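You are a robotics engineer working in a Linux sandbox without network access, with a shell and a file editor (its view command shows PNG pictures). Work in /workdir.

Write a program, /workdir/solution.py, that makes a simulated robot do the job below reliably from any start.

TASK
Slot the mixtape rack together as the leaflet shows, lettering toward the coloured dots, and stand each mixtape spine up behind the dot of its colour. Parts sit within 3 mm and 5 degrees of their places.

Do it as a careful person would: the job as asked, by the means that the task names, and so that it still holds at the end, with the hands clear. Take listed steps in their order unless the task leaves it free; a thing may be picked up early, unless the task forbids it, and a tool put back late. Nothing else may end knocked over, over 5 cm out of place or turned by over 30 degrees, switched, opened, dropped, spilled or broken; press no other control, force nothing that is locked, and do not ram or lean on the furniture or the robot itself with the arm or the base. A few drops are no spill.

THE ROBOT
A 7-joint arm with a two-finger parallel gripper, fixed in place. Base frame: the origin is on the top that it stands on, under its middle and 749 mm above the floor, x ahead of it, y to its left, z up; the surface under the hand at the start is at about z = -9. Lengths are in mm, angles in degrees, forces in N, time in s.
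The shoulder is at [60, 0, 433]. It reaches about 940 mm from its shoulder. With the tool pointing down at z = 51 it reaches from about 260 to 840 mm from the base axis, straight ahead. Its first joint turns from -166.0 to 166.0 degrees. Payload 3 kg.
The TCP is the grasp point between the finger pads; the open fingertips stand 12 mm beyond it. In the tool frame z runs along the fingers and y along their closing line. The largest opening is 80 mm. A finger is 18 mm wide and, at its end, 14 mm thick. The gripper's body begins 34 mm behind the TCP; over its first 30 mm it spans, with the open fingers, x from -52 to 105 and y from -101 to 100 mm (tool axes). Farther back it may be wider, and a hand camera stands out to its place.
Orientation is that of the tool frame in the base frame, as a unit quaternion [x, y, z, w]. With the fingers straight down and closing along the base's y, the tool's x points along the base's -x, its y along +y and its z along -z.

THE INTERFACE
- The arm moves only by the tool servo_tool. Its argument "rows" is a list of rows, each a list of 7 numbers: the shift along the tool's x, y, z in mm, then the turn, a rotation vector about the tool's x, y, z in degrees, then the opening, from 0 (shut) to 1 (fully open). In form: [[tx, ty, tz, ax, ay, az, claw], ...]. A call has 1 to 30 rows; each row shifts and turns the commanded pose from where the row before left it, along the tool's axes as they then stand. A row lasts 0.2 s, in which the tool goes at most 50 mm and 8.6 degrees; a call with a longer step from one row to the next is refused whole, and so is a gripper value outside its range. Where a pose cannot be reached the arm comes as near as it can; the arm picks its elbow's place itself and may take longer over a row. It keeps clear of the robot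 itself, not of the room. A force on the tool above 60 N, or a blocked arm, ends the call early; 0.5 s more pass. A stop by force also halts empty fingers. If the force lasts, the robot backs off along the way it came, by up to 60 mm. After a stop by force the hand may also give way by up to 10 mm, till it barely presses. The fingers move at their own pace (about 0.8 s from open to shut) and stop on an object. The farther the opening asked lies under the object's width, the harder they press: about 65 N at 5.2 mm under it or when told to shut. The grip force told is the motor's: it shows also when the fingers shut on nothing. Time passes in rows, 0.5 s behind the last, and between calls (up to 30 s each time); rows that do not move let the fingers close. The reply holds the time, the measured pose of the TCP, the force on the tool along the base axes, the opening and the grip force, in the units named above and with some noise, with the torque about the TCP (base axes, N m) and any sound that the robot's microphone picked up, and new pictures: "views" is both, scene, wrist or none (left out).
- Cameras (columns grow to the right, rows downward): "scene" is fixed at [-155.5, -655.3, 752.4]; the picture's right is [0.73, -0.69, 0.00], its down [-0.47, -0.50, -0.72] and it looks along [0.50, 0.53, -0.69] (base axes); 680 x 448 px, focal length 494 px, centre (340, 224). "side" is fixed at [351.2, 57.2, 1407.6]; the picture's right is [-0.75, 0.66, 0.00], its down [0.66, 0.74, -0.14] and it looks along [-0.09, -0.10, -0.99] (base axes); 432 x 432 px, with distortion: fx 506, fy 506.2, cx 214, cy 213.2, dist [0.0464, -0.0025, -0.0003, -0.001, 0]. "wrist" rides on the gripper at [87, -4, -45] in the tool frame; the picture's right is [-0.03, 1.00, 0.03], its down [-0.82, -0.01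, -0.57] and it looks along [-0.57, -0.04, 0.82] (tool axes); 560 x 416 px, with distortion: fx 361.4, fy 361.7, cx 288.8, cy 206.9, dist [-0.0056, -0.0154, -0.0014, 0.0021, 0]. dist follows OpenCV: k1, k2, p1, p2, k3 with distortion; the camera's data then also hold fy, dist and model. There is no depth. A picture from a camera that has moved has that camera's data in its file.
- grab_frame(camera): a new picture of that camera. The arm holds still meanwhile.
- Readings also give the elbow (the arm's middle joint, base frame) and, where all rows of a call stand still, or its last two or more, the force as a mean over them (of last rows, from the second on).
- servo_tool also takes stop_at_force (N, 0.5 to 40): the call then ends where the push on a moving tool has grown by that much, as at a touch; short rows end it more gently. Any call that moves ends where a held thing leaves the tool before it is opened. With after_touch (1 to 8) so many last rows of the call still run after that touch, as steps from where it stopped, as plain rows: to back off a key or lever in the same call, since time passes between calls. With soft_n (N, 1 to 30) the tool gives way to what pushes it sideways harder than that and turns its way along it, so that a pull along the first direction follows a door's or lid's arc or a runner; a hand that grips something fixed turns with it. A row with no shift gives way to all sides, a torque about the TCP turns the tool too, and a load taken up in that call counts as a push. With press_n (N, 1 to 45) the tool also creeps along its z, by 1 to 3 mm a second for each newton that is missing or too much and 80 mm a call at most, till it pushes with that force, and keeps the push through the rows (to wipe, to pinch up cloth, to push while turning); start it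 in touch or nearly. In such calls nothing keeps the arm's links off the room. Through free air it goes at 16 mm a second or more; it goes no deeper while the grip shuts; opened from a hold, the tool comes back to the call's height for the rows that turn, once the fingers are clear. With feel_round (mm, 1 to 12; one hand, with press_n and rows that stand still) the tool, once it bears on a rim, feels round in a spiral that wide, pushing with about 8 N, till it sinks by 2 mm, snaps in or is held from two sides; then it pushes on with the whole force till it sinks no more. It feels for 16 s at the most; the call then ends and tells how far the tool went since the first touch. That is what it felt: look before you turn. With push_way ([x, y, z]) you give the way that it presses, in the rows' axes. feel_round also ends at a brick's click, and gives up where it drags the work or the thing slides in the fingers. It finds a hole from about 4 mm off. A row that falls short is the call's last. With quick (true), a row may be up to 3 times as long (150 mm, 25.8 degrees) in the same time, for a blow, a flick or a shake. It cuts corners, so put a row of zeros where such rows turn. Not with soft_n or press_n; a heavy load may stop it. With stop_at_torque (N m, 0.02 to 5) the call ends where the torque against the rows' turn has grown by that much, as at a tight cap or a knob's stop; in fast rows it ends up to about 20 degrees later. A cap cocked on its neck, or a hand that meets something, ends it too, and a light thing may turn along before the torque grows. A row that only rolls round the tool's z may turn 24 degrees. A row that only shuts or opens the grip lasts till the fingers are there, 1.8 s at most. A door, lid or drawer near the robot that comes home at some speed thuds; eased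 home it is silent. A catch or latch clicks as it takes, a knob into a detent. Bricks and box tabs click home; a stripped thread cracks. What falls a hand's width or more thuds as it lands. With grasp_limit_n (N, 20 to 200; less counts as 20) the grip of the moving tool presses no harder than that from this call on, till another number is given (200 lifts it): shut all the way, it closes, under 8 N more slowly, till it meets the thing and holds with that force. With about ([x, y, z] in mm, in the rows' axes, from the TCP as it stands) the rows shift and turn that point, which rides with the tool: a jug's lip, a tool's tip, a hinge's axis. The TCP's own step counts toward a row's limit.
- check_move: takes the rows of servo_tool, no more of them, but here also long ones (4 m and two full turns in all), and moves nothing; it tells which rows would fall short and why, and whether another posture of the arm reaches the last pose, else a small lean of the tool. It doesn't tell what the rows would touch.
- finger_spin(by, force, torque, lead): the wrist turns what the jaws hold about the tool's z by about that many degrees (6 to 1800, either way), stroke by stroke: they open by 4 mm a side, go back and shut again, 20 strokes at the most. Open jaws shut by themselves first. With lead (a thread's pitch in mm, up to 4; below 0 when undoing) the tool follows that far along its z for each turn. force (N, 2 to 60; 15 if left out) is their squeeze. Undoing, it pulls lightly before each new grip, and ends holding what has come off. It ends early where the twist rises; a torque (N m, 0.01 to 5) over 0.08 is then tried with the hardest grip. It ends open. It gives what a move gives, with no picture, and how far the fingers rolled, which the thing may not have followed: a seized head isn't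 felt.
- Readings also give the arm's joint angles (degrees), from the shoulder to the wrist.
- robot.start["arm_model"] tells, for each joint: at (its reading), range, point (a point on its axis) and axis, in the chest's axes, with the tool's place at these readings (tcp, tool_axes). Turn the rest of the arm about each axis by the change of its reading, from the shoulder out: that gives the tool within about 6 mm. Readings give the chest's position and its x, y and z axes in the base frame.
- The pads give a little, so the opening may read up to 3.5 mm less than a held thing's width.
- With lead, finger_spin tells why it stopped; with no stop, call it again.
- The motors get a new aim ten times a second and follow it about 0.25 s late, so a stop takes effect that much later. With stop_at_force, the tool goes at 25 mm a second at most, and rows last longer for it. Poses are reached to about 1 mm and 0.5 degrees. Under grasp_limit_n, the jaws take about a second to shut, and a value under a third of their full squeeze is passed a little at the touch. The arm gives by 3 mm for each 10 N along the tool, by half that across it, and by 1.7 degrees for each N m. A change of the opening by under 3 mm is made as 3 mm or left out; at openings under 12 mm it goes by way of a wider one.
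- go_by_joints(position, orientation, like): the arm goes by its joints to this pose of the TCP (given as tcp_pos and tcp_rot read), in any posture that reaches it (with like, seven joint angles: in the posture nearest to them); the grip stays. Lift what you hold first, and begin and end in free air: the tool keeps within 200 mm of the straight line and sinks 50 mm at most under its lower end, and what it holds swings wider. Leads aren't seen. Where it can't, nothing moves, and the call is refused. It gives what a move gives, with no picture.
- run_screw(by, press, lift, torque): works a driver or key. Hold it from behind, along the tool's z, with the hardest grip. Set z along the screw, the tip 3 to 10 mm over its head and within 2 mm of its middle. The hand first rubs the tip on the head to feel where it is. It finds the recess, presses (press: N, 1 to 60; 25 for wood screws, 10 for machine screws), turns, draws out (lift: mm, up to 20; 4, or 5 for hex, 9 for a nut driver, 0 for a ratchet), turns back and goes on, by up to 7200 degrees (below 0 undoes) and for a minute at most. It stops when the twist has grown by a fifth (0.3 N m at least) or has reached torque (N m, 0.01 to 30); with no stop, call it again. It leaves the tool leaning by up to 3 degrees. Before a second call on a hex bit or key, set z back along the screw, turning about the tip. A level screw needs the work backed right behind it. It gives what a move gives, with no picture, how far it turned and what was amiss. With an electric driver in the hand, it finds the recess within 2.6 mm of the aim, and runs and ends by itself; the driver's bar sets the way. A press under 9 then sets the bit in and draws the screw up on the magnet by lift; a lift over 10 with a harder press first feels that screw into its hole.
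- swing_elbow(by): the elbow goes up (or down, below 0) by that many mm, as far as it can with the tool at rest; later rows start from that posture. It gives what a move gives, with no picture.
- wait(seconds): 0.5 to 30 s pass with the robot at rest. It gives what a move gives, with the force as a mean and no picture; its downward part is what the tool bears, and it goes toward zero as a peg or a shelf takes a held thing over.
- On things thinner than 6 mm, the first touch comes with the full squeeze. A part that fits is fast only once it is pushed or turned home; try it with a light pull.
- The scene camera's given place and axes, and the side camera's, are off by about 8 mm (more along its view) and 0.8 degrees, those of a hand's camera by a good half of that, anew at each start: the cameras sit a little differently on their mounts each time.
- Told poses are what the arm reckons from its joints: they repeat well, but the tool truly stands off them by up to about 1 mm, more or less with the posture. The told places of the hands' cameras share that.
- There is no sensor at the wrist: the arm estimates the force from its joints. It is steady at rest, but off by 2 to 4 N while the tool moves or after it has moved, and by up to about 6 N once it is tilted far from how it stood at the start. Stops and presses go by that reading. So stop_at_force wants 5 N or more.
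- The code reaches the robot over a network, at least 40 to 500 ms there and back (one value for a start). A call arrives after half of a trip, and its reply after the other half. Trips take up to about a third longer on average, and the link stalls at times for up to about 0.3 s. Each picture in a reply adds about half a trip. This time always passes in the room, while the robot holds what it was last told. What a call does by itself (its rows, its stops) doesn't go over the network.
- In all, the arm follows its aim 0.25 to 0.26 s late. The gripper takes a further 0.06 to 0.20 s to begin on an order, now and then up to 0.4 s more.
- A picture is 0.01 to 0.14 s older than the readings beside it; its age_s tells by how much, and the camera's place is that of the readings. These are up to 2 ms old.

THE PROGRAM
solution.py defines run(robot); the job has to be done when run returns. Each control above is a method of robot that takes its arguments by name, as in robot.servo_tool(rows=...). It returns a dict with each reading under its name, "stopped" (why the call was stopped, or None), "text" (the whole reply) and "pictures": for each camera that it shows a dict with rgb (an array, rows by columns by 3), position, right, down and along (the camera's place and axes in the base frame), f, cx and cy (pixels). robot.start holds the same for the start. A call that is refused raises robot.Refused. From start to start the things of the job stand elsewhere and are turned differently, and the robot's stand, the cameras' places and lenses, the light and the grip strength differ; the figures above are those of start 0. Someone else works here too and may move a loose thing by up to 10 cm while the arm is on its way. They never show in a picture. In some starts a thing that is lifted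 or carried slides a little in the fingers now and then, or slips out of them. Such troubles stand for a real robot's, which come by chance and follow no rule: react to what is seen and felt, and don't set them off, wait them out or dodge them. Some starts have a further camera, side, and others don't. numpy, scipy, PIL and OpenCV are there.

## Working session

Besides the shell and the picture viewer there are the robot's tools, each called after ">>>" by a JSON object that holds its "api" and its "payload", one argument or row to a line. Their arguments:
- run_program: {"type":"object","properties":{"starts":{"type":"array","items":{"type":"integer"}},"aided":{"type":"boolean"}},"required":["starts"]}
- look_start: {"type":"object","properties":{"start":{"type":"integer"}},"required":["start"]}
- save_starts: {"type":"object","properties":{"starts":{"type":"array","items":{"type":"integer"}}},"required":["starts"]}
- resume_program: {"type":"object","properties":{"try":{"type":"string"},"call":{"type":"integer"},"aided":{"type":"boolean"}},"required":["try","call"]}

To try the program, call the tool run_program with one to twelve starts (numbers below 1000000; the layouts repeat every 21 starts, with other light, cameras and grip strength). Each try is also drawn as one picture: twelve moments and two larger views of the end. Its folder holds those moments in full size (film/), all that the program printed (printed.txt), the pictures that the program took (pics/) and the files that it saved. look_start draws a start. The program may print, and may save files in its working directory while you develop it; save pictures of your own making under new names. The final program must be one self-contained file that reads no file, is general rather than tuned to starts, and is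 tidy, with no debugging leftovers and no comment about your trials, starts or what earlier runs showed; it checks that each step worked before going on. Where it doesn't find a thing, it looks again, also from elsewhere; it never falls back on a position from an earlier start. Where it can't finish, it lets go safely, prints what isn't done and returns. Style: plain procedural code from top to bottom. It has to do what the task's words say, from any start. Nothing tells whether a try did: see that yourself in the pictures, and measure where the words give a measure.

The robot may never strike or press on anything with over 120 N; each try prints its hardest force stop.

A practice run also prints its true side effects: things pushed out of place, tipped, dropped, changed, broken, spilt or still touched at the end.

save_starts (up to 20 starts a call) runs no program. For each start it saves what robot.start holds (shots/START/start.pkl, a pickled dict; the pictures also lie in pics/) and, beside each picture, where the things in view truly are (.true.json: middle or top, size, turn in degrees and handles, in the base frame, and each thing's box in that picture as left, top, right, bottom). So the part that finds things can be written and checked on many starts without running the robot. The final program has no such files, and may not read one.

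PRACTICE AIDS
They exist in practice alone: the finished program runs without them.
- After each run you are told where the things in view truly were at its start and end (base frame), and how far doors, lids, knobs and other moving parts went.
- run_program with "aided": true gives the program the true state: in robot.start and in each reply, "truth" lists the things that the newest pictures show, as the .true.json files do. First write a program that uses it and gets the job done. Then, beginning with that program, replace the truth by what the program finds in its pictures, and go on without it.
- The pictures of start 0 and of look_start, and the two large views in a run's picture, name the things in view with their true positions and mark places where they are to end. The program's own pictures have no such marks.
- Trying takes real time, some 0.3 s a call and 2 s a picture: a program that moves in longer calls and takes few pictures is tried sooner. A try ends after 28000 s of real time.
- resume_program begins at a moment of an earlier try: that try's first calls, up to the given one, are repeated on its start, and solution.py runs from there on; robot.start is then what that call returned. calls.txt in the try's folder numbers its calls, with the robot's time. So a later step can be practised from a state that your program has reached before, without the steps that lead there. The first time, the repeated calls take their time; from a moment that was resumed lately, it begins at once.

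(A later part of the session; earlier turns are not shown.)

```bash
cd /workdir && ls runs | tail -15 && grep -n -e '!!' -e TROUBLE -e UNKNOWN -e FINAL -e DROP -e 'stand up' -e dragged -e missed -e refused runs/038_start1018/log.txt | cut -c1-220 | head -60
```

```text
037_start127
037_start128
037_start129
037_start130
037_start131
038_start1014
038_start1015
038_start1016
038_start1017
038_start1018
038_start1019
038_start1020
038_start1021
038_start1022
038_start1025
163:  refused [30.9 20.7 -94.9 146.0 35.7 50.9 0.7] [-8.6 -18.4 -49.7 149.8 -33.0 38.7 -119.0] it found no way there; nothing moved
207:DROP tape [76.4 -227.1 35.8 -0.3 11.5 177.5]
208:TROUBLE the mixtape for dot 5 the fingers don't hold it [269.9 -28.4 155.1 -4.5 -149.7 -11.7]
285:  dragged [-2.1 -35.1 0.0] [-2.6 -35.3 7.7] None [0.5, 2.7, 8.4]
364:UNKNOWN pink mixtape [241.0, 30.0, 41.0] -3.0 12 [6.0, 77.0]
370:stand up 31.326 to [108.0 294.4 0.0 -0.0 0.0 90.0]
375:  missed [4.5 0.4 -21.1 -0.4 -0.1 0.2] 34.7 [-0.7, 0.5, 1.9]
376:TROUBLE the mixtape for dot 5 the fingers did not get round it [285.1 16.4 90.5 -6.7 -166.4 6.9]
403:UNKNOWN pink mixtape [241.0, 30.0, 41.0] -3.0 11 [6.0, 76.0]
409:stand up 31.039 to [-108.0 294.4 0.0 -0.0 0.0 90.0]
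414:  missed [10.3 -0.3 -18.7 -0.1 0.2 -0.1] 37.5 [-0.9, 0.2, 1.3]
415:TROUBLE the mixtape for dot 5 the fingers did not get round it [270.6 15.2 91.4 -6.0 -149.3 3.9]
459:  dragged [-41.9 2.5 0.0] [-40.8 1.3 -0.3] None [3.5, 0.6, 6.0]
460:  !! 872.3 {'out of reach, approached as far as the arm can': 'row 4 (row 4: joint 4 at its end (1 is at the shoulder); short by 5.0 mm and 0.0 degrees)'} [235.2, 14.3, 120.0]
533:stand up 30.825 to [108.0 294.4 0.0 -0.0 0.0 90.0]
542:TROUBLE the mixtape for dot 5 it is stuck in its holder [278.6 1.8 82.2 -6.4 -171.8 12.3]
543:  !! 993.0 {'out of reach, approached as far as the arm can': "row 7 (row 7: the arm would meet the robot's body; short by 4.0 mm and 0.0 degrees)"} [279.3, 6.7, 181.9]
659:  !! 1387.1 {'stopped in row 1': 'the held thing left the tool; the commanded pose is now the measured one'} [374.4, 35.8, 87.5]
661:TROUBLE the mixtape for dot 4 the fingers don't hold it [374.4 35.8 87.5 5.2 179.8 0.2]
717:  refused [-19.1 -13.9 -10.8 162.9 6.0 45.6 -167.1] [30.6 16.0 -37.4 166.5 -139.6 -14.2 -44.0] it found no way there; nothing moved
718:  refused [-3.5 0.9 -14.9 164.8 -67.0 15.7 -105.4] [30.6 16.0 -37.4 166.5 -139.6 -14.2 -44.0] it found no way there; nothing moved
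719:  refused [11.3 8.5 -24.0 165.6 -103.6 0.8 -74.6] [30.6 16.0 -37.4 166.5 -139.6 -14.2 -44.0] it found no way there; nothing moved
720:  refused [22.1 12.3 -32.0 166.2 -120.7 -6.9 -60.2] [30.6 16.0 -37.4 166.5 -139.6 -14.2 -44.0] it found no way there; nothing moved
721:  refused [30.1 14.3 -39.5 167.6 -124.9 -11.0 -58.5] [30.6 16.0 -37.4 166.5 -139.6 -14.2 -44.0] it found no way there; nothing moved
722:  refused [34.2 15.5 -43.0 167.9 -128.4 -13.2 -56.0] [30.6 16.0 -37.4 166.5 -139.6 -14.2 -44.0] it found no way there; nothing moved
723:  refused [31.9 15.8 -39.5 166.9 -135.1 -13.9 -48.6] [30.6 16.0 -37.4 166.5 -139.6 -14.2 -44.0] it found no way there; nothing moved
724:TROUBLE the mixtape for dot 8 the arm refused a move (it found no way there; nothing moved) [207.1 30.5 148.1 -178.6 5.6 14.0]
725:  !! 1581.4 {'out of reach, approached as far as the arm can': "row 12 (row 12: the arm would meet the robot's body; short by 5.0 mm and 0.0 degrees)"} [206.3, 30.4, 200.1]
746:  refused [-19.0 -13.9 -10.8 163.1 6.1 45.5 -167.2] [26.2 15.1 -31.7 166.7 -144.4 -12.9 -38.0] it found no way there; nothing moved
747:  refused [-4.7 0.5 -12.8 165.0 -69.1 16.6 -102.4] [26.2 15.1 -31.7 166.7 -144.4 -12.9 -38.0] it found no way there; nothing moved
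748:  refused [9.3 7.7 -21.0 165.9 -107.3 1.9 -69.5] [26.2 15.1 -31.7 166.7 -144.4 -12.9 -38.0] it found no way there; nothing moved
749:  refused [16.2 11.1 -25.4 166.8 -124.4 -5.2 -55.7] [26.2 15.1 -31.7 166.7 -144.4 -12.9 -38.0] it found no way there; nothing moved
750:  refused [22.6 12.3 -32.1 169.0 -126.7 -8.2 -56.9] [26.2 15.1 -31.7 166.7 -144.4 -12.9 -38.0] it found no way there; nothing moved
751:  refused [27.8 13.5 -37.0 169.3 -130.0 -10.5 -54.7] [26.2 15.1 -31.7 166.7 -144.4 -12.9 -38.0] it found no way there; nothing moved
752:  refused [27.8 13.5 -37.0 169.3 -130.0 -10.5 -54.7] [27.0 14.3 -34.3 168.0 -137.2 -11.7 -46.4] it found no way there; nothing moved
753:TROUBLE the mixtape for dot 8 the arm refused a move (it found no way there; nothing moved) [208.2 34.2 145.7 -178.9 6.6 10.8]
754:  !! 1636.5 {'out of reach, approached as far as the arm can': "row 11 (row 11: the arm would meet the robot's body; short by 5.0 mm and 0.0 degrees)"} [208.4, 34.1, 192.8]
775:  refused [28.8 -30.0 -39.3 163.5 -20.7 63.6 -167.2] [29.8 23.4 -32.8 161.9 -145.4 -22.4 -35.0] it found no way there; nothing moved
776:  refused [28.2 -3.2 -35.1 162.7 -83.2 20.4 -100.8] [29.8 23.4 -32.8 161.9 -145.4 -22.4 -35.0] it found no way there; nothing moved
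777:  refused [30.2 10.2 -35.3 162.5 -113.1 -1.1 -69.0] [29.8 23.4 -32.8 161.9 -145.4 -22.4 -35.0] it found no way there; nothing moved
778:  refused [31.2 16.8 -35.7 162.5 -127.9 -12.1 -53.7] [29.8 23.4 -32.8 161.9 -145.4 -22.4 -35.0] it found no way there; nothing moved
779:  refused [29.9 19.9 -34.0 162.4 -136.7 -17.1 -44.8] [29.8 23.4 -32.8 161.9 -145.4 -22.4 -35.0] it found no way there; nothing moved
780:TROUBLE the mixtape for dot 8 the arm refused a move (it found no way there; nothing moved) [217.5 37.9 141.8 -177.9 3.2 17.9]
781:  !! 1694.8 {'out of reach, approached as far as the arm can': "row 18 (row 18: the arm would meet the robot's body; short by 4.0 mm and 0.0 degrees)"} [218.2, 38.7, 227.1]
802:  refused [29.9 -29.6 -40.6 162.9 -21.2 63.5 -167.2] [33.0 24.6 -36.4 161.2 -142.7 -23.9 -38.0] it found no way there; nothing moved
803:  refused [30.0 -2.6 -37.1 162.1 -82.6 19.8 -101.9] [33.0 24.6 -36.4 161.2 -142.7 -23.9 -38.0] it found no way there; nothing moved
804:  refused [29.4 10.6 -34.8 162.0 -111.8 -1.5 -71.0] [33.0 24.6 -36.4 161.2 -142.7 -23.9 -38.0] it found no way there; nothing moved
805:  refused [32.2 17.4 -36.8 162.0 -126.3 -12.7 -55.5] [33.0 24.6 -36.4 161.2 -142.7 -23.9 -38.0] it found no way there; nothing moved
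806:  refused [32.9 20.7 -36.8 161.8 -134.6 -18.1 -46.6] [33.0 24.6 -36.4 161.2 -142.7 -23.9 -38.0] it found no way there; nothing moved
807:TROUBLE the mixtape for dot 8 the arm refused a move (it found no way there; nothing moved) [223.8 38.7 141.7 -178.1 3.0 17.5]
808:  !! 1752.5 {'out of reach, approached as far as the arm can': 'row 19 (row 19: joint 5, 6 at its end (1 is at the shoulder); short by 3.0 mm and 0.0 degrees)'} [223.7, 39.0, 233.1]
829:  refused [-19.0 -14.0 -10.8 163.2 5.9 45.2 -167.0] [25.0 14.5 -30.8 167.8 -144.7 -12.2 -38.0] it found no way there; nothing moved
830:  refused [-3.9 0.1 -13.9 165.6 -70.1 16.5 -102.1] [25.0 14.5 -30.8 167.8 -144.7 -12.2 -38.0] it found no way there; nothing moved
831:  refused [8.6 7.2 -20.3 166.7 -107.9 2.5 -69.5] [25.0 14.5 -30.8 167.8 -144.7 -12.2 -38.0] it found no way there; nothing moved
832:  refused [14.7 10.5 -23.8 167.5 -126.1 -4.4 -54.2] [25.0 14.5 -30.8 167.8 -144.7 -12.2 -38.0] it found no way there; nothing moved
833:  refused [22.8 12.0 -32.2 169.4 -128.4 -8.0 -55.0] [25.0 14.5 -30.8 167.8 -144.7 -12.2 -38.0] it found no way there; nothing moved
834:  refused [22.8 12.0 -32.2 169.4 -128.4 -8.0 -55.0] [23.9 13.3 -31.5 168.6 -136.6 -10.1 -46.5] it found no way there; nothing moved
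835:TROUBLE the mixtape for dot 8 the arm refused a move (it found no way there; nothing moved) [218.6 35.6 144.3 -179.2 9.0 7.2]
836:  !! 1805.6 {'out of reach, approached as far as the arm can': "row 11 (row 11: the arm would meet the robot's body; short by 4.0 mm and 0.0 degrees)"} [218.5, 34.5, 193.6]
857:  refused [28.0 -30.7 -38.4 164.2 -20.9 63.7 -166.9] [26.7 22.5 -29.2 162.7 -148.0 -21.0 -32.0] it found no way there; nothing moved
```

```bash
cd /workdir && cat src/f_move.py && cat build.sh && cat tmp/devtail.py | head -80
```

```text
# ---------------------------------------------------------------- moving

TRAVEL_HEIGHT = 135


class Trouble(Exception):
    """A step did not work."""


def size_of(world, kind):
    return 2 * SHAPES[kind]["half"] * world["scale"]


def bounds(world, thing):
    half = size_of(world, thing["kind"]) / 2
    return thing["pose"] @ shift(z=half[2]), half


def scaled_box(world, frame, limits):
    pose, half = box(*np.multiply(limits, world["scale"]))
    return frame @ pose, half


def boxes_of(world, thing):
    if thing["kind"] != "base":
        return [bounds(world, thing)]
    plate, ribs = (-80, 80, -185, 185, 0, BASE_TOP), (-40, 40, -163, 163, 0, RIB_TOP)
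    return [scaled_box(world, thing["pose"], limits) for limits in (plate, ribs)]


def fingers(width):
    return [box(-9, 9, -width / 2 - 14, width / 2 + 14, -8, 12),
            box(-11, 11, -width / 2 - 26, width / 2 + 26, -34, -16)]


def carried_boxes(world):
    return HAND + fingers(world["opening"]) + [bounds(world, thing) for thing in world["things"] if thing["held"]]


def obstacles(world, but=None):
    """Boxes round the things, the table, and the strip behind the kit.

    The leaflet leans in that strip, at the dividers' end. Its other end is entered only for a part that has fallen.
    """
    boxes = [one for thing in world["things"] if thing is not but and not thing["held"]
             for one in boxes_of(world, thing)]
    boxes.append(box(-2000, 2000, -2000, 2000, -500, world["floor"]))
    if "kit" in world:
        fallen = any(thing.get("fallen") for thing in world["things"])
        pose, half = box(0, 150, LEAFLET_END if fallen else -600, 600, 0, 335)
        boxes.append((world["kit"] @ shift(x=172) @ turn(y=30) @ pose, half))
    return boxes


def note(world, reply, aim):
    """Keeps a reply, and the pose from which the next rows count."""
    tool = told_tool(reply)
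    distance, angle = apart(aim, tool)
    world.update(reply=reply, tool=tool, posture=np.array(reply["joint angles"]),
                 aim=aim if distance < 1.5 and angle < 0.8 and not reply["stopped"] else tool)


def rows_to(start, goal, opening, pace):
    six = six_of(inverse(start) @ goal)
    count = int(max(1, np.ceil(np.linalg.norm(six[:3]) / pace), np.ceil(np.linalg.norm(six[3:]) / min(pace / 2, 7))))
    return [[*(turn(*-six[3:] * row / count)[:3, :3] @ six[:3] / count).tolist(), *(six[3:] / count).tolist(),
             float(opening) / 80] for row in range(count)]


def slide(robot, world, *legs, **options):
    """Straight moves, each leg a (pose, mm a row). Tells whether the last pose was reached."""
    rows, goal = [], world["aim"]
    for pose, pace in legs:
        rows += rows_to(goal, pose, world["opening"], pace)
        goal = pose
    for first in range(0, len(rows), 30):
        reply = robot.servo_tool(rows=rows[first:first + 30], **options)
        if reply["stopped"] or "out of reach" in reply["text"]:
            break
    note(world, reply, goal)
    distance, angle = apart(goal, world["tool"])
    return not reply["stopped"] and distance < 4 and angle < 2.5


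def set_opening(robot, world, opening):
    world["opening"] = opening
    note(world, robot.servo_tool(rows=[[0, 0, 0, 0, 0, 0, float(opening) / 80]] * 2), world["aim"])
    return world["reply"]["gripper_width"]


def posture_chain(world, tools, carried):
    """The handiest clear postures in which the arm follows these poses, as far as it can, and what they cost."""
    boxes, chains, costs = obstacles(world), None, None
    for tool in tools:
        postures = postures_for(tool)
        if not len(postures):
            break
        gaps = arm_gap(postures, boxes, carried)
        own = awkwardness(postures) + 6 * np.maximum(1 - gaps / 40, 0) ** 2 + np.where(gaps < 3, np.inf, 0)
        if chains is None:
            longer, totals = postures[:, None], own + np.linalg.norm(postures - world["posture"], axis=1) / 600
        else:
            steps = abs(postures[:, None] - chains[:, -1]).max(2)
            ways = costs + np.where(steps < 30, (steps / 8) ** 2, np.inf)
            longer, totals = np.concatenate([chains[ways.argmin(1)], postures[:, None]], 1), own + ways.min(1)
        if totals.min() == np.inf:
            break
        chains, costs = longer, totals
    if chains is None:
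        return np.inf, []
    return costs.min() / chains.shape[1] + 3 * (len(tools) - chains.shape[1]), chains[costs.argmin()]


def way_is_clear(world, start, goal, height):
    """Whether the arm keeps its distance from everything while its joints run straight to another posture."""
    postures = np.linspace(start, goal, int(abs(goal - start).max() / 4) + 5)
    tools, boxes, carried = arm_at(postures)[0], obstacles(world), carried_boxes(world)
    gone = np.r_[0, np.cumsum(np.linalg.norm(np.diff(tools[:, :3, 3], axis=0), axis=1))]
    lean = np.degrees(np.arccos(np.clip(-tools[:, 2, 2], -1, 1)))
    gaps = np.minimum(box_gap(tools, carried, boxes + STAND), arm_gap(postures, boxes, carried))
    above = box_gap(tools, carried, [box(-2000, 2000, -2000, 2000, -2000, world["floor"])])
    return lean.max() < max(lean[0], lean[-1]) + 25 and all(
        np.all(room >= np.minimum(wanted, np.minimum(room[0] + rise * gone, room[-1] + rise * (gone[-1] - gone)) - 3))
        for room, wanted, rise in ((gaps, 25, 0.08), (above, height - 15, 0.5)))


def route(world, goal, height, scattered=0):
    """Postures that lead clear of everything to the goal posture, or None. Scattered ones widen the search."""
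    if way_is_clear(world, world["posture"], goal, height):
        return [goal]
    nodes, carried = [world["posture"], goal], carried_boxes(world)
    ends = arm_at(nodes)[0]
    middle = ends.mean(0)[:3, 3]
    for posture, tool in zip(nodes[:2], ends):
        outward = unit((tool[:3, 3] - SHOULDER) * [1, 1, 0])
        for rise, out, along in itertools.product((30, 90, 180, 300), (-70, 0, 70, 160), (0, 1)):
            options = postures_for(shift(*outward * out + (middle - tool[:3, 3]) * along + [0, 0, rise]) @ tool, 6.0)
            if len(options):
                nodes.append(options[(np.linalg.norm(options - posture, axis=1) + 30 * awkwardness(options)).argmin()])
    between = np.linspace(*nodes[:2], scattered) + np.random.default_rng(0).normal(0, 18, (scattered, 7))
    nodes = np.concatenate([nodes, np.clip(between, JOINT_RANGE[:, 0] + 3, JOINT_RANGE[:, 1] - 3)])
    gaps = np.minimum(box_gap(arm_at(nodes)[0], carried, obstacles(world) + STAND),
                      arm_gap(nodes, obstacles(world), carried))
    nodes = nodes[(gaps > 25) | (np.arange(len(nodes)) < 2)]
    lengths = np.linalg.norm(nodes[:, None] - nodes, axis=2) + 30
    for _ in range(500):
        distances, towards = dijkstra(lengths, indices=1, return_predecessors=True)
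        if distances[0] > 1e5:
            break
        path = [0]
        while path[-1] != 1:
            path.append(towards[path[-1]])
        bad = next(((a, b) for a, b in zip(path, path[1:])
                    if not way_is_clear(world, nodes[a], nodes[b], height)), None)
        if bad is None:
            return list(nodes[path[1:]])
        lengths[bad] = lengths[bad[::-1]] = 1e6
    return None


def travel(robot, world, goal):
    """Goes through free air to a posture."""
    postures = route(world, goal, world["headroom"]) or route(world, goal, 0) or route(world, goal, 0, 60)
    if postures is None:
        raise Trouble("there is no clear way for the arm")
    while postures:
        tool = arm_at(postures[0])[0][0]
        try:
            note(world, robot.go_by_joints(position=tool[:3, 3].tolist(), like=postures[0].tolist(),
                                           orientation=Rotation.from_matrix(tool[:3, :3]).as_quat().tolist()), tool)
        except robot.Refused as refusal:
            log("  refused", world["posture"], postures[0], refusal)  #dev
            if abs(postures[0] - world["posture"]).max() < 12 or len(postures) > 12:
                raise Trouble(f"the arm refused a move ({refusal})") from None
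            postures.insert(0, (world["posture"] + postures[0]) / 2)
            continue
        if abs(postures[0] - world["posture"]).max() > 15: log("  other posture", world["posture"], postures[0])  #dev
        if world["reply"]["stopped"]:
            raise Trouble(f"the arm was stopped on its way ({world['reply']['stopped']})")
        postures.pop(0)


def snap(robot, world):
    return wrist_view(world, robot.grab_frame(camera="wrist")["pictures"]["wrist"], world["reply"]["gripper_width"])


def look(robot, world, target, distance, bearing, slant):
    """A picture of a point from a handy pose near this distance, compass bearing and slant, or None."""
    choices, carried = [], carried_boxes(world)
    changes = itertools.product((0, -20, 20, -45, 45, -90, 90, 180), (0, -12, 12, 25), (0, -40, 50, 120))
    for price, swing, tip, back in sorted((abs(s) / 25 + abs(t) / 15 + abs(b) / 50, s, t, b) for s, t, b in changes):
        if choices and price > min(cost for cost, _ in choices):
            break
        camera = (shift(*target) @ turn(z=bearing + swing + 90) @ turn(x=180 - slant - tip) @ shift(z=-distance - back))
        tool = camera @ inverse(world["told_mount"])
        if box_gap([tool], carried, obstacles(world) + STAND)[0] > 25:
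            cost, postures = posture_chain(world, [tool], carried)
            choices += [(cost + price, posture) for posture in postures]
    for _, posture in sorted(choices, key=lambda choice: choice[0])[:4]:
        try:
            travel(robot, world, posture)
        except Trouble:
            if world["reply"]["stopped"]:
                raise
            continue
        return snap(robot, world)
    return None


#!/bin/bash
cd /workdir
if [ "$1" = final ]; then cat src/[a-z]_*.py | grep -v '#dev$' > solution.py; else cat src/[a-z]_*.py tmp/devtail.py > solution.py; fi
python3 -c "import ast;ast.parse(open('solution.py').read())"; python3 -m pyflakes solution.py 2>/dev/null; wc -l solution.py


DEV = {'truth':[]}
KIND={'rack divider':'divider','front rail':'rail','rack sign':'sign','tape rack base':'base'}
def log(*a):
    np.set_printoptions(suppress=True,precision=1,linewidth=170,formatter={'float_kind':lambda x:'%.1f'%x})
    with open("log.txt","a") as f: print(*[("STOP" if isinstance(x,str) and "as much as was asked" in x else round(float(x),3) if isinstance(x,(float,np.floating)) else x) for x in a],file=f)
def dump(world,views):
    import pickle
    V=[{k:(x.astype(np.float16) if k=='image' else x) for k,x in v.items() if k not in('edges','lines')} for v in views]
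    pickle.dump(dict(views=V,ordered=True,world={k:x for k,x in world.items() if k!='reply'},truth=DEV['robot'].start.get('truth')),open('survey.pkl','wb'))
def snap(robot,world):
    import pickle
    r=robot.grab_frame(camera="wrist");DEV['truth']=r.get('truth') or []
    v=wrist_view(world, r["pictures"]["wrist"], world["reply"]["gripper_width"]);DEV['n']=DEV.get('n',0)+1
    log(' snap',DEV['n'],'t',world['reply']['time_s'])
    with open('snaps.pkl','ab') as f: T=[{k:x for k,x in t.items() if k not in('form','colours')} for t in world['things']];pickle.dump(({k:x for k,x in world.items() if k!='reply'}|{'truth':DEV['truth'],'things':T,'base':T[0] if T else None},v['width']),f)
    return v
def _kind(t): return KIND.get(t['name'],'tape' if t['name'].endswith('mixtape') else None)
def true_error(world,part):
    P=world['tool']@bounds(world,part)[0]
    e=[(moved(inverse(P),[t['centre']])[0],t['tilt'],np.ptp(t['foot_top_z'])-size_of(world,part['kind'])[2]) for t in DEV['truth'] if _kind(t)==part['kind']]
    if e: log('  true',*min(e,key=lambda x:np.linalg.norm(x[0])))
def true_changes(world):
    for t in DEV['truth']:
        if _kind(t) and min([np.linalg.norm(bounds(world,x)[0][:3,3]-t['centre']) for x in world['things'] if x['kind']==_kind(t)]+[999])>4: log('UNKNOWN',t['name'],t['centre'],t['yaw'],t['tilt'],t['foot_top_z'])
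_note=note
def note(world,reply,aim):
    _note(world,reply,aim)
    x={k:v for k,v in reply.items() if k not in DEV['robot'].start and k!='stops so far' and 'allow' not in k and 'mean' not in k and 'as much as' not in str(v)}
    if x: log('  !!',reply['time_s'],str(x)[:150],reply['tcp_pos'])

_run=run
def run(robot):
    import time
    t=time.time()
    try: _run(robot)
    except SystemError: print('gave up')
    r=robot.grab_frame(camera='scene')
    import pickle;pickle.dump(r.get('truth'),open('end.pkl','wb'));log('END real',round(time.time()-t),'cpu',round(time.process_time()))

DROPS={};STOP='';TOPPLE=1
def dev_drop(robot,world,part,job):
    k=part['kind'];seen=DEV.setdefault('jobs'+k,[])
    if k==STOP: raise SystemError
    if job['name'] in seen: return
    seen.append(job['name'])
    if TOPPLE and k=='tape' and not part.get('fallen') and (inverse(world['kit'])@world['tool'])[1,3]>-262*world['scale']:
        rng=np.random.default_rng(int(abs(world['tool'][0,3])));K=world['kit'][:3,:3]
        P=part['move']['from'];P=shift(*K@[rng.uniform(-4,4),rng.uniform(0,5),rng.uniform(25,45)])@shift(*P[:3,3])@turn(*K@[-rng.uniform(7,11),0,rng.uniform(-3,3)])@shift(*-P[:3,3])@P
        slide(robot,world,(P@inverse(part['pose']),5),stop_at_force=10);log('DROP',k,six_of(inverse(world['kit'])@world['tool']@part['pose']));set_opening(robot,world,30);slide(robot,world,(raised(world['aim'],50),10));set_opening(robot,world,0)
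    if len(seen) in DROPS.get(k,()) and not part.get('fallen'):
        rng=np.random.default_rng(int(abs(world['tool'][0,3])))
        A=world['aim'];P=A@part['pose'];d=(seats(world,job)[0]-P)[:3,3]*[1,1,0];d=unit(d)*min(np.linalg.norm(d),330)*rng.uniform(0.05,0.75)
        if k=='tape' and len(seen) in (1,3): d=np.array([0,0,-rng.uniform(20,70)])
        if k in('sign','rail'): d=unit(d)*rng.uniform(20,170)+[0,0,1e-3]
        g=shift(*d+[0,0,15])@shift(*A[:3,3])@turn(*P[:3,:3]@(rng.uniform(-1,1,3)*([5,3,3] if d[2] else [6,6,12 if k in('tape','divider') else 2])))@shift(*-A[:3,3])@A
        slide(robot,world,(g,10),stop_at_force=15);log('DROP',k,six_of(inverse(world['kit'])@world['tool']@part['pose']));set_opening(robot,world,40);set_opening(robot,world,0)
def dev_trouble():
    DEV['troubles']=DEV.get('troubles',0)+1
    if DEV['troubles']>20: raise SystemError
```

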